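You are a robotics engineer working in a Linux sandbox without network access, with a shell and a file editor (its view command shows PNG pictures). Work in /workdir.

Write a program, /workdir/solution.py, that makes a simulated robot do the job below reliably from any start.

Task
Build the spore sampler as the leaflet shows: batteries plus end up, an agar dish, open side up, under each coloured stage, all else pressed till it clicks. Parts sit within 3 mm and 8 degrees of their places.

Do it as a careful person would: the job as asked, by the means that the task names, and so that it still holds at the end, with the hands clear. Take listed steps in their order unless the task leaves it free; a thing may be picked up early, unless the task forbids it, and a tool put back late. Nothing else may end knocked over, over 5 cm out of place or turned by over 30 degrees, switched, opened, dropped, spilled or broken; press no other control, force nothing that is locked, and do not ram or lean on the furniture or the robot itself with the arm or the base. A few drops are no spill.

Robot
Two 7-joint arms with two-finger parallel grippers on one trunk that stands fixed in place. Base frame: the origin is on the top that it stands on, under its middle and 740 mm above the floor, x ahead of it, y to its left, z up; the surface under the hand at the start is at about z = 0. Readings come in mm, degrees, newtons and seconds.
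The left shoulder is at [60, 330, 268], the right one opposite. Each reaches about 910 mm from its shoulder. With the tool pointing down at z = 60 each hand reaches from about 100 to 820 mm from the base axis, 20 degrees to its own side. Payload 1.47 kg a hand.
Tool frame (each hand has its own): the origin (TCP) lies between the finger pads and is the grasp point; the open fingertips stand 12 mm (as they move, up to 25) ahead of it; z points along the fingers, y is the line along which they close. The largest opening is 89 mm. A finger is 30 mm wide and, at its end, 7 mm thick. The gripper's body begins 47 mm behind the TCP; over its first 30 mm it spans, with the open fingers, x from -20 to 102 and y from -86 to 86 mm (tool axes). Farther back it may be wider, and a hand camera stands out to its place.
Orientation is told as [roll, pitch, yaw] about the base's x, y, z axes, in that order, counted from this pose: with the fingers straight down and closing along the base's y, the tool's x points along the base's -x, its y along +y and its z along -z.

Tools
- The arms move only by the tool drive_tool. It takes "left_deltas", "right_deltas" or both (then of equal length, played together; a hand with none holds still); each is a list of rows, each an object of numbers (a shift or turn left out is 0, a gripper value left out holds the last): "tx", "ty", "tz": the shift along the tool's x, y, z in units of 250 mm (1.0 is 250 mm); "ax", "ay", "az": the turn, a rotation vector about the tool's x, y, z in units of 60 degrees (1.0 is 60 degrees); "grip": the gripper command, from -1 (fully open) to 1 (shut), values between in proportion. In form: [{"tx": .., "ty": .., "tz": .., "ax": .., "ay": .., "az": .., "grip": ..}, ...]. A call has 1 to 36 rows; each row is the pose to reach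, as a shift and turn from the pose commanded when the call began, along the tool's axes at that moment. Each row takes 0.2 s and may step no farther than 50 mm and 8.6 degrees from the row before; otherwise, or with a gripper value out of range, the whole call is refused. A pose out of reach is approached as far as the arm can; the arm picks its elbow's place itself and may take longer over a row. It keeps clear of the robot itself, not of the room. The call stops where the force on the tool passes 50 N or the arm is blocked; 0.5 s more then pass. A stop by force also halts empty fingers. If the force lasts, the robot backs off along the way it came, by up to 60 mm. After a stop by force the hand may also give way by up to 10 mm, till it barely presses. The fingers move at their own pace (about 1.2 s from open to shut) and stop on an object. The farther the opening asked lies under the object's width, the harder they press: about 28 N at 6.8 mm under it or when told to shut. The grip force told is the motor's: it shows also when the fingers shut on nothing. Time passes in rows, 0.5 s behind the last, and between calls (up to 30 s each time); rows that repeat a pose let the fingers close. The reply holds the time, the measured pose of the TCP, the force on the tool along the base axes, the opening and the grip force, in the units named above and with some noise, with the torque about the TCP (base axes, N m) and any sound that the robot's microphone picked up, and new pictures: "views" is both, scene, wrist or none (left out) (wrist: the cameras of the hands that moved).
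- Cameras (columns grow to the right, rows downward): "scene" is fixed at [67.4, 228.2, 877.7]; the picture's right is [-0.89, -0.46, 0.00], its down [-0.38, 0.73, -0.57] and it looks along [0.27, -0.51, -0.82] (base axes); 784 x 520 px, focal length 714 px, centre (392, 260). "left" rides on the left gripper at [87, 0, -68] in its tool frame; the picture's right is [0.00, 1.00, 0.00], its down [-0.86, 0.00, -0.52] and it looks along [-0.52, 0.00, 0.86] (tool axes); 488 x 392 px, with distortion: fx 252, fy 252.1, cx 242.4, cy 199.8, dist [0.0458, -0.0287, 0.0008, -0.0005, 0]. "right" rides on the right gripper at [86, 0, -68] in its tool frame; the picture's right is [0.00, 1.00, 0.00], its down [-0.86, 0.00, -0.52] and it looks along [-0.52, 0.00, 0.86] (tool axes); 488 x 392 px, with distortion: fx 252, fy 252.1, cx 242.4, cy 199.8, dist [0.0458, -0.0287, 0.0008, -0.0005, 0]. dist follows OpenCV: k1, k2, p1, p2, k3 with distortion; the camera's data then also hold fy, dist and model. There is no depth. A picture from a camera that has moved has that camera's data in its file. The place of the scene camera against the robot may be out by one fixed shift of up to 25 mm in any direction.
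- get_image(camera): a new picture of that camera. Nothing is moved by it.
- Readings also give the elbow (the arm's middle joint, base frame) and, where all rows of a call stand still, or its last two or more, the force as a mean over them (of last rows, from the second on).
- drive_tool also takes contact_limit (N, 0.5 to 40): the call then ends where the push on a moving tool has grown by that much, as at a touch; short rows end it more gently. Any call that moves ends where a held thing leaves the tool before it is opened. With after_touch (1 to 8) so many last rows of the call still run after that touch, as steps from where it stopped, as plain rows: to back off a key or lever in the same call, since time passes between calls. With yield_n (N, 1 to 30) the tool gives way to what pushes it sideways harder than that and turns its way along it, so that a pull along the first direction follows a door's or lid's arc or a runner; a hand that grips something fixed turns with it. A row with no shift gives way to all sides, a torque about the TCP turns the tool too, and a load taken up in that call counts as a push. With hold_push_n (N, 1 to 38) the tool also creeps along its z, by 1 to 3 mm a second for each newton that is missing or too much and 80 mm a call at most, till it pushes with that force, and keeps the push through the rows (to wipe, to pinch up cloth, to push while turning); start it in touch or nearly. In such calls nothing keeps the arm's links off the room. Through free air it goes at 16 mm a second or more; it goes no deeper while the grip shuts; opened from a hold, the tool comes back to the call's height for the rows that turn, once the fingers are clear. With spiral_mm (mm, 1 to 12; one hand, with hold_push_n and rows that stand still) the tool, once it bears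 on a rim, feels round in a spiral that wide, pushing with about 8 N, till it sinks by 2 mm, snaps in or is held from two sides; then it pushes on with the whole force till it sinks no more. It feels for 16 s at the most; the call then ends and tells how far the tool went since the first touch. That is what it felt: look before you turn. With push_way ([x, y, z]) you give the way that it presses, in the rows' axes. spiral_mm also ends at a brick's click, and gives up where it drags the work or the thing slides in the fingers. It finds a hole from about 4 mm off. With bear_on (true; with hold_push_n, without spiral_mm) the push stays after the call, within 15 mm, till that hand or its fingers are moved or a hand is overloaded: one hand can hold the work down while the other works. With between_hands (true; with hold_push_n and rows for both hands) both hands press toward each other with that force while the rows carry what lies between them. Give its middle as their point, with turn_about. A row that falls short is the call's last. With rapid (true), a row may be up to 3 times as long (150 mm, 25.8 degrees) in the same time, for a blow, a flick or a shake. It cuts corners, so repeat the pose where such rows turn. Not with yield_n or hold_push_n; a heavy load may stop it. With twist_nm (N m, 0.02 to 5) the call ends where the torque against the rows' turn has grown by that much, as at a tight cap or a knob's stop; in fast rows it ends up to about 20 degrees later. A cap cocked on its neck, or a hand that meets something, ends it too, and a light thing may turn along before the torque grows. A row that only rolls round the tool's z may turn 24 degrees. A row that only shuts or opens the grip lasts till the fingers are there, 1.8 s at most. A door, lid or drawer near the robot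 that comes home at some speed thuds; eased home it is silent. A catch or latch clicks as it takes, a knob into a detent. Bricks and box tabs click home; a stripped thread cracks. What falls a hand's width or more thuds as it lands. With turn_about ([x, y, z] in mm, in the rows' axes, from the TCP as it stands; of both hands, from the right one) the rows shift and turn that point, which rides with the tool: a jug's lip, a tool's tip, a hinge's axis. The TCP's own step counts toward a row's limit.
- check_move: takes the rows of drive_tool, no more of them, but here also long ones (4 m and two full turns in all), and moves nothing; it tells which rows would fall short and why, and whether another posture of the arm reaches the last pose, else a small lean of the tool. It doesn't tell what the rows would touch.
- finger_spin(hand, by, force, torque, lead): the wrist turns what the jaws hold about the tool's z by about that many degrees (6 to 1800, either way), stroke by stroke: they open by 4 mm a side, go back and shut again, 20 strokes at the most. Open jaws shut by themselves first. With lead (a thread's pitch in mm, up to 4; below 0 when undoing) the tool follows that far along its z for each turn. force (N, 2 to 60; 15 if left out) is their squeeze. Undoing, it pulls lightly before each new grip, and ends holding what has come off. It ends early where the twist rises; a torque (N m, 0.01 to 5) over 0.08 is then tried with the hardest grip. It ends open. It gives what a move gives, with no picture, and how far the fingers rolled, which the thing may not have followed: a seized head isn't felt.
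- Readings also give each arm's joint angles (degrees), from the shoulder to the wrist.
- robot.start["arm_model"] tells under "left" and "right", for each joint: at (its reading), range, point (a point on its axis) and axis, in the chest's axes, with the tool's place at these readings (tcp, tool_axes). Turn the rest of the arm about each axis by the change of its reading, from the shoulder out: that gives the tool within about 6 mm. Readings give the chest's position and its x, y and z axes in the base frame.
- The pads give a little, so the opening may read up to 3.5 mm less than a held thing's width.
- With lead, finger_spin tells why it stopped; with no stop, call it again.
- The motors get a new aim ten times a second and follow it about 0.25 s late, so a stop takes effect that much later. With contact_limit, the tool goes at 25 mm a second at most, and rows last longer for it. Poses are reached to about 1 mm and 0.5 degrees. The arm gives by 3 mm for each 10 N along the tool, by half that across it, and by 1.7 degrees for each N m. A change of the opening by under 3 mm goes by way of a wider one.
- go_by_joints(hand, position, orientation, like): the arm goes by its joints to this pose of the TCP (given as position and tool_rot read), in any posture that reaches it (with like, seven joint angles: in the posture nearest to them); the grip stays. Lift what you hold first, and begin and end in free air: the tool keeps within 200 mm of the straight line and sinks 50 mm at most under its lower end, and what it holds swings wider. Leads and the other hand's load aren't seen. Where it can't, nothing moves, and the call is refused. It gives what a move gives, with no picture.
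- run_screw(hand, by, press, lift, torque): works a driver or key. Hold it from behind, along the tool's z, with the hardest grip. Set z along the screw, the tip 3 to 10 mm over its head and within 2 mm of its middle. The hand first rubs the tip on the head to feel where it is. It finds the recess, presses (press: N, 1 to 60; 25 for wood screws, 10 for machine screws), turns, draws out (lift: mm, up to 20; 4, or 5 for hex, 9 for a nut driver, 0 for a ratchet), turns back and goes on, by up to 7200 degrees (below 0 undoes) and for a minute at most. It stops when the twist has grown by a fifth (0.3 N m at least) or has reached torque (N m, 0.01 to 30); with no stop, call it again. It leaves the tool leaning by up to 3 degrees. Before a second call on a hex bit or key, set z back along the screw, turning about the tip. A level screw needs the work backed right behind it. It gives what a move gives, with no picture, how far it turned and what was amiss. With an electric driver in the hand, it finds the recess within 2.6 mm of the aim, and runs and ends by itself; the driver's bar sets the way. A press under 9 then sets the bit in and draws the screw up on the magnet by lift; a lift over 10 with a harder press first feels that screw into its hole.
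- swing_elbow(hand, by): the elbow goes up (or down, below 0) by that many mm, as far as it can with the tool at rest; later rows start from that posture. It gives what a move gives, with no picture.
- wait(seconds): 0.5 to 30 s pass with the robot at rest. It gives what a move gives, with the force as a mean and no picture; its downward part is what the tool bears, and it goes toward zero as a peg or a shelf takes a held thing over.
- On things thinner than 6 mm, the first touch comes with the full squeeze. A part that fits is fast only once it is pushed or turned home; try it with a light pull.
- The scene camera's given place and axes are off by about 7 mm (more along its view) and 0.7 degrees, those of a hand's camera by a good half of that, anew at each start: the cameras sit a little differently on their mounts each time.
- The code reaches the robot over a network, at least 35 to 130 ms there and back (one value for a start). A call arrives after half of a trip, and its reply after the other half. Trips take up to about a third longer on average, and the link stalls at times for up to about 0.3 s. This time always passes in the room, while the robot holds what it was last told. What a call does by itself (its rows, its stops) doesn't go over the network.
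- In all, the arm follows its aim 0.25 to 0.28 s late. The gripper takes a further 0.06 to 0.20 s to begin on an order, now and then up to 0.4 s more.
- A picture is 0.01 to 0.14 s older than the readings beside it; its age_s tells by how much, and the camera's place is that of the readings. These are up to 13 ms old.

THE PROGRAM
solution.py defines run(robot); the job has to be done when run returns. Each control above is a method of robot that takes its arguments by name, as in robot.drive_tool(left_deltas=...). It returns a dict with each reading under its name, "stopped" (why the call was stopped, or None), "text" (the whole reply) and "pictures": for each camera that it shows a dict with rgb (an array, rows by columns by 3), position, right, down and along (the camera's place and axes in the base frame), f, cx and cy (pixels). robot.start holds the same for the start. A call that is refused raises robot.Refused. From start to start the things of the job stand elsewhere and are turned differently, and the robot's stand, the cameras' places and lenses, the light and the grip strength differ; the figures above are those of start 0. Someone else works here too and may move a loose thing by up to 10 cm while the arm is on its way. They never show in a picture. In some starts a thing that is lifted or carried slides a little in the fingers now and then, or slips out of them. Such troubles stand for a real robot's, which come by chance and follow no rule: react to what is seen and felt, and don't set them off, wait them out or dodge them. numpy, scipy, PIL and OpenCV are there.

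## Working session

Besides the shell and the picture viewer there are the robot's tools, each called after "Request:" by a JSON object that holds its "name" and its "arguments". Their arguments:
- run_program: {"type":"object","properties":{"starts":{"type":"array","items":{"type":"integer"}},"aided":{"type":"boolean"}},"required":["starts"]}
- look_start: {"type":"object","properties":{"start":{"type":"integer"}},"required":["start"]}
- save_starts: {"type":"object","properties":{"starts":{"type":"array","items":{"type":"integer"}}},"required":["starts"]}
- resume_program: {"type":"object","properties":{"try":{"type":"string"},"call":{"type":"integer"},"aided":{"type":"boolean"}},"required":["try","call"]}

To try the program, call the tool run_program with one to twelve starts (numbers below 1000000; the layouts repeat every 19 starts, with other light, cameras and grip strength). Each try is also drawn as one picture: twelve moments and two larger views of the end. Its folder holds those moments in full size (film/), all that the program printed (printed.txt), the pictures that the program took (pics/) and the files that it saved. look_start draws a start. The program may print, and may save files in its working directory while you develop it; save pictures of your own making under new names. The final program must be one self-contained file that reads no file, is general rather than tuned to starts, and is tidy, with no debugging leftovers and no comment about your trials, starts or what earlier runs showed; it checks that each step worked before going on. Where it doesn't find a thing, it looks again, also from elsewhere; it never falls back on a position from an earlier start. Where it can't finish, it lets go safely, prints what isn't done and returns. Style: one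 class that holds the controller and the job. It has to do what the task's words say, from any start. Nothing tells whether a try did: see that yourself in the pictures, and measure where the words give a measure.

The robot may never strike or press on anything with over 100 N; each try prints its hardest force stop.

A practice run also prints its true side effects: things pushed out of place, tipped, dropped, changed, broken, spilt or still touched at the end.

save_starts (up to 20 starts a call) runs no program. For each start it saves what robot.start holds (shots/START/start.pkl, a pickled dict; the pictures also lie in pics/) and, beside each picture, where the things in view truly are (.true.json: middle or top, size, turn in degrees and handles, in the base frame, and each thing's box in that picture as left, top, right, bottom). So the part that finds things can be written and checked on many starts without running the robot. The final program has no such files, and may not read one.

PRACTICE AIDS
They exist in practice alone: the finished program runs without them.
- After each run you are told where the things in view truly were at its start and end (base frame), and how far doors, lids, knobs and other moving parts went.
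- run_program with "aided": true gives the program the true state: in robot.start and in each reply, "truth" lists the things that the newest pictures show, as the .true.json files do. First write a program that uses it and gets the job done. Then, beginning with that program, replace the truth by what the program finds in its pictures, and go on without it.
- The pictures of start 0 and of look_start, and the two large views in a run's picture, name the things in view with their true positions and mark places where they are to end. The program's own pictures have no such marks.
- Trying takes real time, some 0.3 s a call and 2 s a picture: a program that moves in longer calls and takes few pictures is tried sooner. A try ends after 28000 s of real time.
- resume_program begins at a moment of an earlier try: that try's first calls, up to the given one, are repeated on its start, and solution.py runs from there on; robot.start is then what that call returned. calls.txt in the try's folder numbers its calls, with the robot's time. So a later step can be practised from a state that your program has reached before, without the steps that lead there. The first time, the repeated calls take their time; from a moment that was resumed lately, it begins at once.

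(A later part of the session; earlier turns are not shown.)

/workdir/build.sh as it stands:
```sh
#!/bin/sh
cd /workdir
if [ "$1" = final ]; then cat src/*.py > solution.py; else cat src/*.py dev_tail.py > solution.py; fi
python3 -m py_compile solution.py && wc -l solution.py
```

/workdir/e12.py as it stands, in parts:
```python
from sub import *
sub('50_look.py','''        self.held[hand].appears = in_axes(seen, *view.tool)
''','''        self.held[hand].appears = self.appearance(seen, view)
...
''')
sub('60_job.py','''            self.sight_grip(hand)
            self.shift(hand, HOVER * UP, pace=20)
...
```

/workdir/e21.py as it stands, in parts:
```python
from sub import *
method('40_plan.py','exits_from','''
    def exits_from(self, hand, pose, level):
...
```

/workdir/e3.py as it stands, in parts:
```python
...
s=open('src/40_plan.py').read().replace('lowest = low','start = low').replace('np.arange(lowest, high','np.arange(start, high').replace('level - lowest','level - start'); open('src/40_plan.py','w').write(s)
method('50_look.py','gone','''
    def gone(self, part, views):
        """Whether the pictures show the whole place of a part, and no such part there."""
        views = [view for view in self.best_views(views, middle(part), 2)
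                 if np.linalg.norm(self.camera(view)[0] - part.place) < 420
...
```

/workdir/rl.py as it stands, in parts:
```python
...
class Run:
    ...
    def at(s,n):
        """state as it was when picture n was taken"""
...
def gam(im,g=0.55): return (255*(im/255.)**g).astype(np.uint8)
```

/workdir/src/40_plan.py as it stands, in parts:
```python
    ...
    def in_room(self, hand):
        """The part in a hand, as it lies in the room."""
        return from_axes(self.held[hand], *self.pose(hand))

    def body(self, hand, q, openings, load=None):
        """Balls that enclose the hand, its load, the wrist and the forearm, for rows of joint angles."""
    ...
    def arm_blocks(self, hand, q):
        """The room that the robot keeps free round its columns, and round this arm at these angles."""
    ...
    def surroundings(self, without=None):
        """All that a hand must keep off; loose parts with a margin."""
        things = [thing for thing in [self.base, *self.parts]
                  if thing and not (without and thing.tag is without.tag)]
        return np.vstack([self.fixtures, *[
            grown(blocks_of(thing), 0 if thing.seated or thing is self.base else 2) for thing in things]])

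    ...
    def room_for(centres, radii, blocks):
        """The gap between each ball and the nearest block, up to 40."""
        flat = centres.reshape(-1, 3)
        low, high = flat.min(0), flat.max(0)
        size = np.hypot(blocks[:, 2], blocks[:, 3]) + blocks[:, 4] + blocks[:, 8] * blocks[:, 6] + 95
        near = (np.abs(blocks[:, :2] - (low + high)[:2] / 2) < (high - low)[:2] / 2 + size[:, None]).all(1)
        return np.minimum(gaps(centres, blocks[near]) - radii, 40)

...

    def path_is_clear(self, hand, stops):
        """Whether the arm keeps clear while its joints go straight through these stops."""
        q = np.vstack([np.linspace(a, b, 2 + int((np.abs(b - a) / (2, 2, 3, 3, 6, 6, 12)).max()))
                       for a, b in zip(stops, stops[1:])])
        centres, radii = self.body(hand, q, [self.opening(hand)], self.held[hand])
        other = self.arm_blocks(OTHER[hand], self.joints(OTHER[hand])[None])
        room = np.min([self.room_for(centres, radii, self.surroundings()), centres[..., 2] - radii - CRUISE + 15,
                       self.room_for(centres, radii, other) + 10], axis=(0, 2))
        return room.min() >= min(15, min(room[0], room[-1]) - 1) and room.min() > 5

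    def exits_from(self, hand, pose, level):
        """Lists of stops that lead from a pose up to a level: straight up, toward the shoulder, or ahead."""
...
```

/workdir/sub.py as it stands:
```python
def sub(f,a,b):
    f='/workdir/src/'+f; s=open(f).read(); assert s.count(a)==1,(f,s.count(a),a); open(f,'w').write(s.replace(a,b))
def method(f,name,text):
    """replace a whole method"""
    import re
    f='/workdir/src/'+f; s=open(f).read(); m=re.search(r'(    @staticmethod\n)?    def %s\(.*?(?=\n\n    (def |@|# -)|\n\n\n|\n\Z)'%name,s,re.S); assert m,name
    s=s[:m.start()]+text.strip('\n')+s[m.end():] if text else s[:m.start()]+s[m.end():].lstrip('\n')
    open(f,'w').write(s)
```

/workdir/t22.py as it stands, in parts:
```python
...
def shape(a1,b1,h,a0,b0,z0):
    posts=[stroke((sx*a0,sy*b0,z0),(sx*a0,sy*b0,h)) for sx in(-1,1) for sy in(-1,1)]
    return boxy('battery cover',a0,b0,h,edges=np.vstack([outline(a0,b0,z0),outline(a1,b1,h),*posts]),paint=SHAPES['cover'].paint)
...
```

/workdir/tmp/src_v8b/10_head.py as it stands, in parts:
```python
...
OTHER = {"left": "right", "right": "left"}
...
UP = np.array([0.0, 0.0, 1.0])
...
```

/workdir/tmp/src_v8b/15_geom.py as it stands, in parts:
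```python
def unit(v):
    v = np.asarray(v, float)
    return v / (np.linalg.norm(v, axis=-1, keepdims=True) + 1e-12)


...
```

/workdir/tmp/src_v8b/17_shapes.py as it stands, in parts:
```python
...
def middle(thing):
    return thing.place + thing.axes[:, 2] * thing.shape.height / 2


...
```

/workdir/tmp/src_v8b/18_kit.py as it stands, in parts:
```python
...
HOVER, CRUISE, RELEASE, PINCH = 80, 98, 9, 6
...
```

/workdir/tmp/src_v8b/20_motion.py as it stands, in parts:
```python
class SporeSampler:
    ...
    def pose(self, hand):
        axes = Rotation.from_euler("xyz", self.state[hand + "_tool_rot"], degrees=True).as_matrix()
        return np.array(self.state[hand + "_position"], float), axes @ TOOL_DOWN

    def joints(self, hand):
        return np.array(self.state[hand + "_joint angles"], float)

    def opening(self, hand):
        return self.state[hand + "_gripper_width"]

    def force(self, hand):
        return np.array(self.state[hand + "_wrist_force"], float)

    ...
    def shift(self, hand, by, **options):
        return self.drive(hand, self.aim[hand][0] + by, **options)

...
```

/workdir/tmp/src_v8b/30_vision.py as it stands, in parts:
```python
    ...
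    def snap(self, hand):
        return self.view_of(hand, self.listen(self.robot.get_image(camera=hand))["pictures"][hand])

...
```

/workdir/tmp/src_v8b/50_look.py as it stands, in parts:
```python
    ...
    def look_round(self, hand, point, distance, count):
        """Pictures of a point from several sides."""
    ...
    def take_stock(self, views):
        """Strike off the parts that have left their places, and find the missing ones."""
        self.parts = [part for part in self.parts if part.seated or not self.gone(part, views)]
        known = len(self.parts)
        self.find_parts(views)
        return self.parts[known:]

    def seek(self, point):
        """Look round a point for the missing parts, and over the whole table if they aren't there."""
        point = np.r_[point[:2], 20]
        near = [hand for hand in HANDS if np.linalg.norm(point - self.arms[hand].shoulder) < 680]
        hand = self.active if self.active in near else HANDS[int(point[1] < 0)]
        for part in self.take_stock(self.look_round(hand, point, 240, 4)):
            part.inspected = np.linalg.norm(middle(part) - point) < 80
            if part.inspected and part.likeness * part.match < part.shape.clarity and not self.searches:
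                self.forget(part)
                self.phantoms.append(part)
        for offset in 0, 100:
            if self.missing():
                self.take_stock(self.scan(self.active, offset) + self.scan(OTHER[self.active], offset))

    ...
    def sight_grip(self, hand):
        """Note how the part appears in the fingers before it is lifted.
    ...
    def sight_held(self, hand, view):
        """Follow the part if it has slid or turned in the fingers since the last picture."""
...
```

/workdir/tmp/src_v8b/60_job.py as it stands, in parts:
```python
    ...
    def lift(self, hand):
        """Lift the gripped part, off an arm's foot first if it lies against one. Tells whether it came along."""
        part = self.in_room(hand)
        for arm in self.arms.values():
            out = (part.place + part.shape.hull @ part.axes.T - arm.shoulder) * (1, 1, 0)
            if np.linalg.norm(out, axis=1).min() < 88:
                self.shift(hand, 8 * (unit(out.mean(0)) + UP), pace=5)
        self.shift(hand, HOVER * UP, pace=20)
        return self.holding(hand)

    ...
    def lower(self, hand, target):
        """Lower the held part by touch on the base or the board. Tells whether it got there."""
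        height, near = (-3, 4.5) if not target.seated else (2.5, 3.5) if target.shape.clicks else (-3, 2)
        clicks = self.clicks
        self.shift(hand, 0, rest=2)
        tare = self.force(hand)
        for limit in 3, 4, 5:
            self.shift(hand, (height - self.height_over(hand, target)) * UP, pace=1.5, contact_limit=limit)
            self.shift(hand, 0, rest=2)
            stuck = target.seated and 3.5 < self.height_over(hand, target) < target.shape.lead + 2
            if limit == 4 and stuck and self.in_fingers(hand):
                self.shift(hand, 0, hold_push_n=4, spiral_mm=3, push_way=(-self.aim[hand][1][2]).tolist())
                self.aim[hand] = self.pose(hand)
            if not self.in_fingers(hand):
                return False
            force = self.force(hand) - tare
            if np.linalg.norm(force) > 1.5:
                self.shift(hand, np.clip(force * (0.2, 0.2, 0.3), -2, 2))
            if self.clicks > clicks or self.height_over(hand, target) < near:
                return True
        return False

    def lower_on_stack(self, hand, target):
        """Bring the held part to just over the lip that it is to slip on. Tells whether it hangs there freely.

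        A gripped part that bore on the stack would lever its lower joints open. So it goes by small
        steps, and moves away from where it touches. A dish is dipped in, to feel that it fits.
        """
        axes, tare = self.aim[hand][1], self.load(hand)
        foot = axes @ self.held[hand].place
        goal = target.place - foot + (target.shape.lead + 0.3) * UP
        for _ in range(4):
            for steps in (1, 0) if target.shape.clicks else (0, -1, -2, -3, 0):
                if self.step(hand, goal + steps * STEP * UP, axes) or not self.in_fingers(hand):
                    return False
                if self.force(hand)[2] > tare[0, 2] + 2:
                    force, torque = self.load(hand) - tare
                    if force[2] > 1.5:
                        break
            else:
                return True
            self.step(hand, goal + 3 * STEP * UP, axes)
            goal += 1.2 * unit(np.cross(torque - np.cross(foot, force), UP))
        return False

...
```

```bash
cd /workdir && cat > e22.py <<'E'
from sub import *
method('40_plan.py','path_is_clear','''
    def path_is_clear(self, hand, stops):
        """Whether the arm keeps clear while its joints go straight through these stops."""
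        legs = [np.linspace(a, b, 2 + int((np.abs(b - a) / (2, 2, 3, 3, 6, 6, 12)).max()))
                for a, b in zip(stops, stops[1:])]
        centres, radii = self.body(hand, np.vstack([self.joints(hand), *legs]), [self.opening(hand)], self.held[hand])
        apart = self.room_for(centres, radii, self.arm_blocks(OTHER[hand], self.joints(OTHER[hand])[None]))
        room = np.min([self.room_for(centres, radii, self.surroundings()), centres[..., 2] - radii - CRUISE + 15,
                       apart + max(10, 8 - apart[0].min())], axis=(0, 2))[1:]
        return room.min() >= min(15, min(room[0], room[-1]) - 1) and room.min() > 5
''')
sub('50_look.py','''        for part in self.take_stock(self.look_round(hand, point, 240, 4)):
            part.inspected = np.linalg.norm(middle(part) - point) < 80
''','''        views = self.look_round(hand, point, 240, 4)
        if len(views) < 3:
            views += self.look_round(OTHER[hand], point, 240, 4)
        for part in self.take_stock(views):
            part.inspected = np.linalg.norm((middle(part) - point)[:2]) < 80
''')
sub('60_job.py','(0, -1, -2, -3, 0)','(0, -1, -2, -3)')
sub('60_job.py','''        """Bring the held part to just over the lip that it is to slip on. Tells whether it hangs there freely.

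        A gripped part that bore on the stack would lever its lower joints open. So it goes by small
        steps, and moves away from where it touches. A dish is dipped in, to feel that it fits.
''','''        """Bring the held part to the lip that it is to slip on or in. Tells whether it hangs there freely.

        A gripped part that bore on the stack would lever its lower joints open. So it goes by small
        steps, and moves away from where it touches.
''')
sub('60_job.py','else (-3, 2)','else (-3, 3.5)')
E
python3 e22.py; grep -n -A28 "== install cover" runs/034_start90/log.txt | cut -c1-220; grep -n -A18 "== install cover" runs/034_start93/log.txt | cut -c1-220
```

```text
43:111 194s == install cover
44-111 194s seek [172.1, -361.4, 17.4] {'cover': 1}
45-122 213s   found [38, 41] battery cover [173.6, -361.5, 7.3] tilt 9.0 like 0.69 match 0.78  cpu 1
46-122 213s seek done {}
47-122 213s plan battery cover [173.6, -361.5, 7.3] tilt 9 right cost 20.8 lean 45/39 w 43 open 55 seat True cpu 0.6
48-125 220s   sight v42 battery cover [174.0, -362.0, 7.3] tilt 9.0 like 0.70 match 0.87  moved [0.4, -0.5, -0.0]
49-127 221s   sight v43 battery cover [173.6, -362.0, 7.3] tilt 9.0 like 0.62 match 0.90  moved [-0.5, -0.0, -0.0]
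50-133 230s   grip True w 42.9 at [179.7, -372.6, 40.3]
51-134 230s   gripped v44 battery cover [174.0, -361.5, 7.8] tilt 9.0 like 0.62 match 0.90  change [-0.3, 0.0, -0.3] appears [-0.1, 0.2, 0.2] 0.5 deg
52-138 235s   held v45 battery cover [385.0, -146.3, 131.5] tilt 20.1 like 0.62 match 0.90  change [-2.6, -0.1, 8.0] 20.1 deg
53-138 235s   sight v45 base [393.5, -80.8, 9.2] tilt 0.0 like 0.53 match 0.83  moved [0.8, 0.2, 0.3]
54-139 239s   EV None | stopped in row 16 (right hand): the force on the tool changed by as much as was asked; the commanded pose now  w 42.9
55-144 247s   held v46 battery cover [478.1, -213.6, 139.3] tilt 90.4 like 0.62 match 0.90  change [10.5, 0.4, -9.1] 0.4 deg
56-148 253s   held v47 battery cover [478.8, -219.5, 58.1] tilt 90.0 like 0.62 match 0.90  change [0.0, 0.0, 0.0] 0.0 deg
57-153 259s   EV None | stopped in row 8 (right hand): the force on the tool changed by as much as was asked; the commanded pose now l w 42.9
58-154 260s   lower battery cover True from [-0.0, 0.8, 11.1] to [-0.1, -0.2, 2.9] F [-0.2, -0.3, -1.1] un 0
59-156 263s seek [477.7, -230.2, 47.5] {'cover': 1}
60-165 274s   found [48, 51] battery cover [477.4, -220.0, 47.8] tilt 90.3 like 0.76 match 0.75  cpu 5
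61-165 274s seek done {}
62-165 274s plan battery cover [477.4, -220.0, 47.8] tilt 90 right cost 16.5 lean 45/45 w 43 open 55 seat False cpu 0.2
63-170 289s   sight v52 battery cover [477.5, -219.8, 47.8] tilt 90.3 like 0.52 match 0.94  moved [0.2, 0.2, 0.0]
64-172 290s   sight v53 battery cover [477.8, -219.9, 47.8] tilt 90.3 like 0.53 match 0.92  moved [0.2, -0.1, -0.0]
65-178 299s   grip True w 42.6 at [478.2, -250.9, 56.3]
66-179 299s   gripped v54 battery cover [478.3, -220.6, 47.8] tilt 90.3 like 0.53 match 0.92  change [-0.5, 0.0, -0.5] appears [-0.3, -0.0, 0.4] 0.8 deg
67-184 307s   held v55 battery cover [297.6, -350.6, 88.1] tilt 0.2 like 0.53 match 0.92  change [0.0, 0.0, 0.0] 0.0 deg
68-188 312s   held v56 battery cover [298.6, -349.6, 20.0] tilt 0.2 like 0.53 match 0.92  change [0.0, 0.0, 0.0] 0.0 deg
69-193 318s   EV None | stopped in row 9 (right hand): the force on the tool changed by as much as was asked; the commanded pose now l w 42.6
70-194 319s   lower battery cover True from [0.1, -0.3, 11.7] to [0.8, 0.2, 1.4] F [-0.1, -0.1, 0.5] un 0
71-196 322s plan battery cover [297.9, -350.5, 9.0] tilt 0 left cost 10.1 lean 15/15 w 43 open 55 seat True cpu 0.4
46:122 229s == install cover
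47-122 229s seek [176.7, -348.3, 17.0] {'cover': 1}
48-135 252s   found [38, 41] battery cover [178.4, -347.9, 7.3] tilt 9.5 like 0.71 match 0.76  cpu 1
49-135 252s seek done {}
50-135 252s plan battery cover [178.4, -347.9, 7.3] tilt 10 right cost 20.8 lean 45/36 w 43 open 55 seat True cpu 0.5
51-139 260s   sight v42 battery cover [178.1, -348.6, 7.3] tilt 9.5 like 0.69 match 0.81  moved [-0.3, -0.7, -0.0]
52-141 262s   sight v43 battery cover [178.0, -348.1, 7.3] tilt 9.5 like 0.59 match 0.55  moved [-0.1, 0.5, -0.0]
53-145 268s   grip True w 42.7 at [187.8, -345.2, 40.6]
54-146 268s   gripped v44 battery cover [178.3, -349.5, 7.9] tilt 9.5 like 0.59 match 0.55  change [-0.4, 0.0, -0.4] appears [-0.2, -0.2, 0.3] 0.1 deg
55-150 273s   held v45 battery cover [395.8, -196.0, 131.2] tilt 7.4 like 0.59 match 0.55  change [6.3, 0.2, -0.7] 7.6 deg
56-150 273s   sight v45 base [390.9, -129.6, 8.7] tilt 0.1 like 0.47 match 0.66  moved [-0.7, -0.3, 0.0]
57-153 278s   held v46 battery cover [389.8, -195.3, 64.7] tilt 0.2 like 0.59 match 0.55  change [0.0, 0.0, 0.0] 0.0 deg
58-157 283s   EV None | stopped in row 5 (right hand): the force on the tool changed by as much as was asked; the commanded pose now l w 42.7
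59-159 285s   EV None | stopped in row 3 (right hand): the force on the tool changed by as much as was asked; the commanded pose now l w 42.7
60-161 304s   spiral None None
61-163 306s   EV None | stopped in row 3 (right hand): the force on the tool changed by as much as was asked; the commanded pose now l w 42.9
62-165 308s   lower battery cover False from [-0.0, 0.4, 10.9] to [5.6, 0.0, 5.5] F [1.6, 0.2, -0.2] un 1
63-169 312s   held v47 battery cover [389.4, -196.3, 134.7] tilt 0.2 like 0.59 match 0.55  change [0.0, 0.0, 0.0] 0.0 deg
64-171 316s   held v48 battery cover [389.8, -195.6, 66.2] tilt 0.2 like 0.59 match 0.55  change [0.0, 0.0, 0.0] 0.0 deg
```

```bash
cd /workdir && cat > x8.py <<'E'

class Exp(Dev):
    def build(s):
        h='right'; s.held[h].width=43; s.sight_grip(h)
        part=s.in_room(h); arm=s.arms[h]
        out=(part.place + part.shape.hull @ part.axes.T - arm.shoulder) * (1, 1, 0)
        print('dist',np.linalg.norm(out,axis=1).min(),out[np.linalg.norm(out,axis=1).argmin()],unit(out.mean(0)),s.joints(h),'tool',s.pose(h)[1].T)
        s.shift(h,8*(unit(out.mean(0))+UP),pace=5,rest=3); print(s.pose(h)[0],s.force(h)); s.sight_held(h,s.snap(h)); print(s.lines[-1][-40:])
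        for i in range(10):
            s.shift(h,8*UP,pace=4,rest=3); print(s.pose(h)[0],s.force(h),end=' '); s.sight_held(h,s.snap(h)); print(s.lines[-1][-40:])
            if i in(0,3,6): cv2.imwrite('sc%d.png'%i,s.robot.get_image(camera='scene')['pictures']['scene']['rgb'][...,::-1])
E
python3 mkres.py 034_start90 44 x8.py
```

```text
call 134
```

Request:
{"name": "resume_program", "arguments": {"try": "034_start90", "call": 134}}

```text
start 90: the program ran to its end; ended at 250 s after 26 calls; force stops 0; side effects: sp lid is still touched; picture: runs/036_start90/film.png
truly, at the start (base frame, mm): sampler base middle [393.0, -80.0, 35.0], turned -90.0 degrees; agar dish middle [252.0, -234.0, 17.0], turned -7.0 degrees; agar dish middle [542.0, -366.0, 13.0], turned -13.0 degrees; agar dish middle [411.0, -296.0, 17.0], turned -18.0 degrees; agar dish middle [297.0, -107.0, 17.0], turned -9.0 degrees; agar dish middle [155.0, -185.0, 8.0], turned -132.0 degrees; sampler battery middle [295.0, -167.0, 34.0], turned 6.0 degrees; sampler battery middle [328.0, -364.0, 34.0], turned -17.0 degrees; purple jet stage middle [303.0, 79.0, 23.0], turned -122.0 degrees; blue jet stage middle [468.0, 205.0, 23.0], turned -90.0 degrees; green jet stage middle [483.0, 115.0, 23.0], turned -90.0 degrees; yellow jet stage middle [211.0, 171.0, 23.0], turned 5.0 degrees; red jet stage middle [292.0, 168.0, 23.0], turned -123.0 degrees; inlet cone middle [203.0, -101.0, 29.0], turned 74.0 degrees; dust cap middle [179.0, 30.0, 13.0], turned -96.0 degrees; flow meter middle [246.0, -164.0, 47.0], turned 12.0 degrees
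truly, at the end (base frame, mm): sampler base middle [393.0, -80.0, 35.0], turned -90.0 degrees; agar dish middle [252.0, -234.0, 17.0], turned -7.0 degrees; agar dish middle [542.0, -366.0, 13.0], turned -12.0 degrees; agar dish middle [411.0, -296.0, 17.0], turned -18.0 degrees; agar dish middle [297.0, -107.0, 17.0], turned -9.0 degrees; agar dish middle [155.0, -185.0, 8.0], turned -132.0 degrees; sampler battery middle [409.0, -147.0, 46.0], turned 51.0 degrees; purple jet stage middle [303.0, 79.0, 23.0], turned -122.0 degrees; blue jet stage middle [468.0, 205.0, 23.0], turned -90.0 degrees; green jet stage middle [483.0, 115.0, 23.0], turned -90.0 degrees; yellow jet stage middle [211.0, 171.0, 23.0], turned 5.0 degrees; red jet stage middle [292.0, 168.0, 23.0], turned -124.0 degrees; inlet cone middle [203.0, -101.0, 29.0], turned 74.0 degrees; dust cap middle [179.0, 30.0, 13.0], turned -96.0 degrees; flow meter middle [246.0, -164.0, 47.0], turned 12.0 degrees; battery cover middle [181.0, -365.0, 105.0], turned -135.0 degrees
dist 72.09595865580643 [ 69.5 -19.3  -0. ] [ 1.  -0.3  0. ] [-35.2  -8.2  -1.4 165.7  11.7  61.2  -3.1] tool [[ 0.6 -0.5 -0.6]
 [-0.7 -0.7 -0.1]
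 [-0.4  0.5 -0.8]]
[ 187.3 -374.2   48.6] [ 0.1 -0.2 -0.2]
tch 0.90  change [0.0, 0.0, 0.0] 0.0 deg
[ 187.3 -374.4   55.2] [ 0.7 -1.5 -6.6] tch 0.90  change [0.0, 0.0, 0.0] 0.0 deg
[ 186.5 -374.3   62.7] [-2.  -0.3 -6.4] h 0.90  change [1.3, -0.2, -4.0] 9.2 deg
[ 186.8 -374.6   72.3] [ 0.3 -0.3 -0.6] tch 0.90  change [2.0, 0.1, 0.6] 4.8 deg
[ 186.9 -374.5   80. ] [-0.4 -0.3 -0.4] tch 0.90  change [0.0, 0.0, 0.0] 0.0 deg
[ 187.6 -375.2   88.4] [ 0.9 -0.3 -0.4] tch 0.90  change [0.0, 0.0, 0.0] 0.0 deg
[ 187.1 -374.3   96.1] [ 0.2  0.5 -0.4] tch 0.90  change [0.0, 0.0, 0.0] 0.0 deg
[ 186.9 -373.9  104.4] [0.4 0.1 0.1] tch 0.90  change [0.0, 0.0, 0.0] 0.0 deg
[ 187.2 -374.6  112.1] [-0.1  0.3  0.1] tch 0.90  change [0.0, 0.0, 0.0] 0.0 deg
[ 187.1 -374.5  119.9] [-0.4 -0.3 -1.1] tch 0.90  change [0.0, 0.0, 0.0] 0.0 deg
[ 187.3 -375.1  128.7] [ 0.1 -0.4 -1.1] tch 0.90  change [0.0, 0.0, 0.0] 0.0 deg
```

```bash
cd /workdir && cat > t89.py <<'E'
from rl import *
R=Run('036_start90'); ims=[]
for n in (0,2,3,4):
    S,v=R.at(n); ims.append(gam(v.rgb))
R=Run('034_start90')
for n in (38,39,40,41):
    S,v=R.at(n); ims.append(gam(v.rgb))
a=np.vstack([np.hstack(ims[:4]),np.hstack(ims[4:])])
cv2.imwrite('tmp/a.png',a[...,::-1])
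E
python3 t89.py; ls runs/036_start90
```

```text
calls.txt
film
film.png
log.txt
meta.pkl
pics
printed.txt
sc0.png
sc3.png
sc6.png
solution.py
```

View /workdir/tmp/a.png

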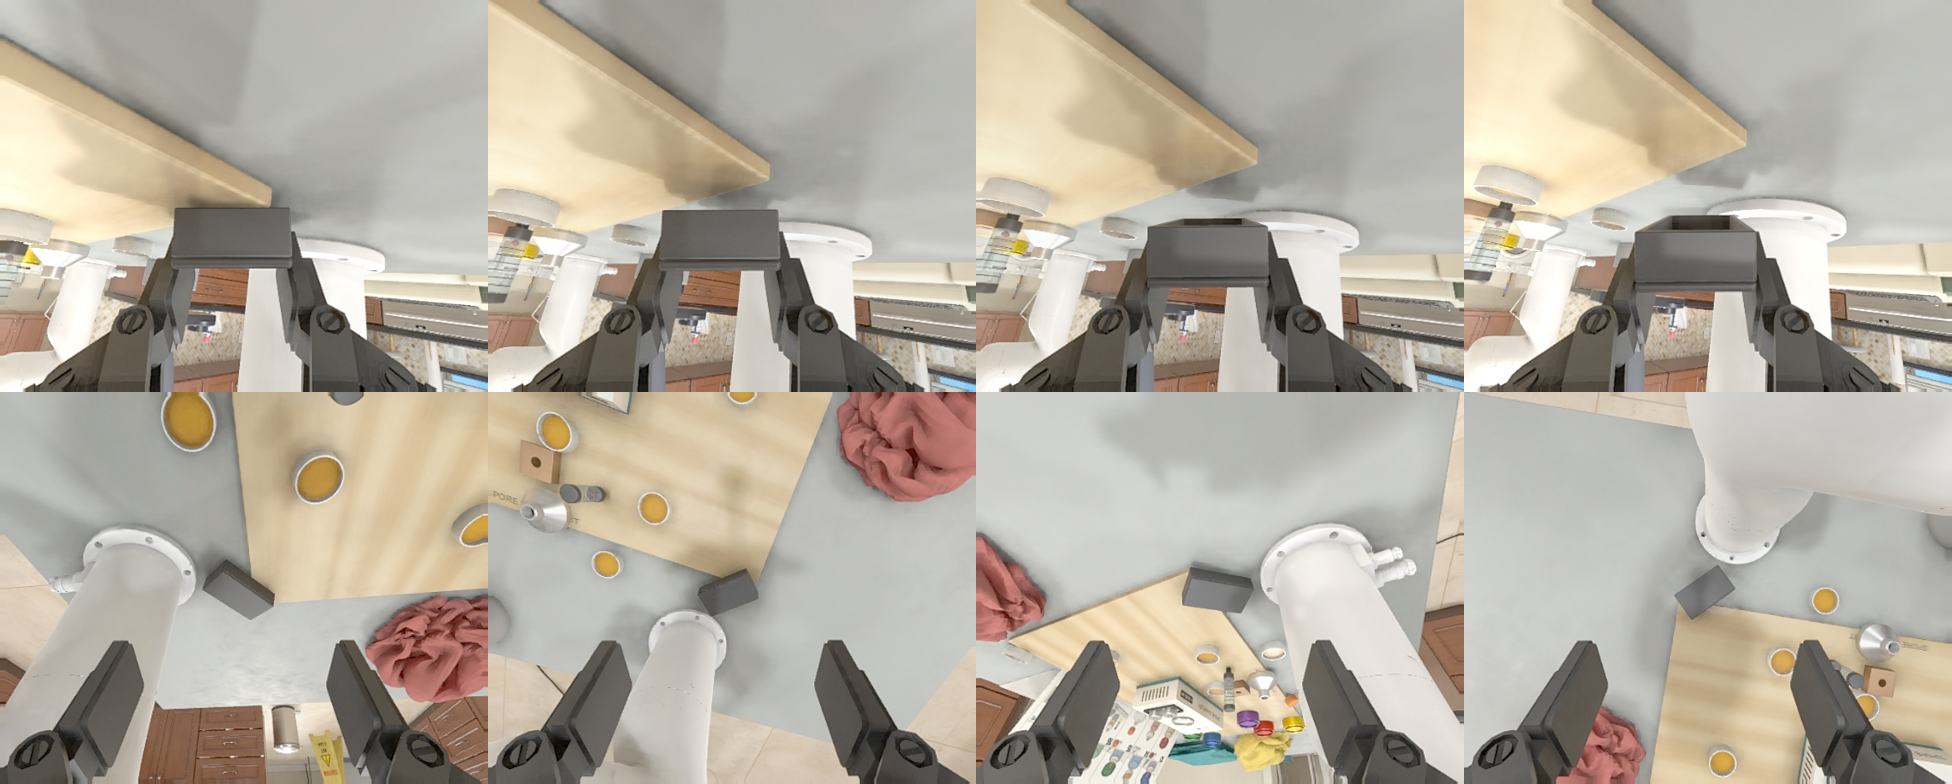

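```bash
cd /workdir && sed -i 's/s.shift(h,8\*(unit(out.mean(0))+UP),pace=5,rest=3)/s.shift(h,20*unit(out.mean(0))+6*UP,pace=5,rest=3)/; /cv2.imwrite/d; s/range(10)/range(6)/' x8.py && python3 mkres.py 034_start90 44 x8.py
```

```text
call 134
```

Request:
{"name": "resume_program", "arguments": {"try": "034_start90", "call": 134}}

```text
start 90: the program ran to its end; ended at 243 s after 15 calls; force stops 0; side effects: sp lid is still touched; picture: runs/037_start90/film.png
truly, at the start (base frame, mm): sampler base middle [393.0, -80.0, 35.0], turned -90.0 degrees; agar dish middle [252.0, -234.0, 17.0], turned -7.0 degrees; agar dish middle [542.0, -366.0, 13.0], turned -13.0 degrees; agar dish middle [411.0, -296.0, 17.0], turned -18.0 degrees; agar dish middle [297.0, -107.0, 17.0], turned -9.0 degrees; agar dish middle [155.0, -185.0, 8.0], turned -132.0 degrees; sampler battery middle [295.0, -167.0, 34.0], turned 6.0 degrees; sampler battery middle [328.0, -364.0, 34.0], turned -17.0 degrees; purple jet stage middle [303.0, 79.0, 23.0], turned -122.0 degrees; blue jet stage middle [468.0, 205.0, 23.0], turned -90.0 degrees; green jet stage middle [483.0, 115.0, 23.0], turned -90.0 degrees; yellow jet stage middle [211.0, 171.0, 23.0], turned 5.0 degrees; red jet stage middle [292.0, 168.0, 23.0], turned -123.0 degrees; inlet cone middle [203.0, -101.0, 29.0], turned 74.0 degrees; dust cap middle [179.0, 30.0, 13.0], turned -96.0 degrees; flow meter middle [246.0, -164.0, 47.0], turned 12.0 degrees
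truly, at the end (base frame, mm): sampler base middle [393.0, -80.0, 35.0], turned -90.0 degrees; agar dish middle [252.0, -234.0, 17.0], turned -7.0 degrees; agar dish middle [542.0, -366.0, 13.0], turned -12.0 degrees; agar dish middle [411.0, -296.0, 17.0], turned -18.0 degrees; agar dish middle [297.0, -107.0, 17.0], turned -9.0 degrees; agar dish middle [155.0, -185.0, 8.0], turned -132.0 degrees; sampler battery middle [376.0, -146.0, 46.0], turned 13.0 degrees; purple jet stage middle [303.0, 79.0, 23.0], turned -122.0 degrees; blue jet stage middle [468.0, 205.0, 23.0], turned -90.0 degrees; green jet stage middle [483.0, 115.0, 23.0], turned -90.0 degrees; yellow jet stage middle [211.0, 171.0, 23.0], turned 5.0 degrees; red jet stage middle [292.0, 168.0, 23.0], turned -124.0 degrees; inlet cone middle [203.0, -101.0, 29.0], turned 74.0 degrees; dust cap middle [179.0, 30.0, 13.0], turned -96.0 degrees; flow meter middle [246.0, -164.0, 47.0], turned 12.0 degrees; battery cover middle [191.0, -366.0, 72.0], turned -135.0 degrees
dist 72.3325461243929 [ 69.6 -19.7  -0. ] [ 1.  -0.3  0. ] [-35.2  -8.2  -1.4 165.7  11.7  61.2  -3.1] tool [[ 0.6 -0.5 -0.6]
 [-0.7 -0.7 -0.1]
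 [-0.4  0.5 -0.8]]
[ 198.8 -378.2   46.3] [-0.2  0.9  0.4]
tch 0.90  change [0.0, 0.0, 0.0] 0.0 deg
[ 198.8 -378.1   54.2] [ 0.3  0.3 -0.5] tch 0.90  change [0.0, 0.0, 0.0] 0.0 deg
[ 198.4 -377.7   62.1] [-0.6  0.6 -0.4] tch 0.90  change [0.0, 0.0, 0.0] 0.0 deg
[ 198.5 -377.5   70.2] [-0.1 -1.3  0.1] tch 0.90  change [0.0, 0.0, 0.0] 0.0 deg
[ 198.6 -377.4   78.2] [ 0.9 -0.5 -0.3] tch 0.90  change [0.0, 0.0, 0.0] 0.0 deg
[ 198.8 -377.7   86.9] [-0.1  0.4  0.2] tch 0.90  change [0.0, 0.0, 0.0] 0.0 deg
[ 198.7 -377.5   94.3] [ 0.1 -0.4  0.2] tch 0.90  change [0.0, 0.0, 0.0] 0.0 deg
```

```bash
cd /workdir && cat > e23.py <<'E'
from sub import *
sub('60_job.py','''            if np.linalg.norm(out, axis=1).min() < 88:
                self.shift(hand, 8 * (unit(out.mean(0)) + UP), pace=5)
''','''            nearest = np.linalg.norm(out, axis=1).min()
            if nearest < 90:
                self.shift(hand, (95 - nearest) * unit(out.mean(0)) + 6 * UP, pace=5, contact_limit=4)
''')
E
python3 e23.py && ./build.sh && python3 mock.py 14 17 | cut -c1-150 | tail -20; cp -r src tmp/src_v9
```

```text
1824 solution.py
L 14 The spore sampler is built.
34 153s views [8, 6, 6, 6]
t 740 calls 459 pics 99 cpu 8
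L 17 The spore sampler is built.
34 153s views [8, 6, 6, 6]
t 691 calls 451 pics 91 cpu 6
```

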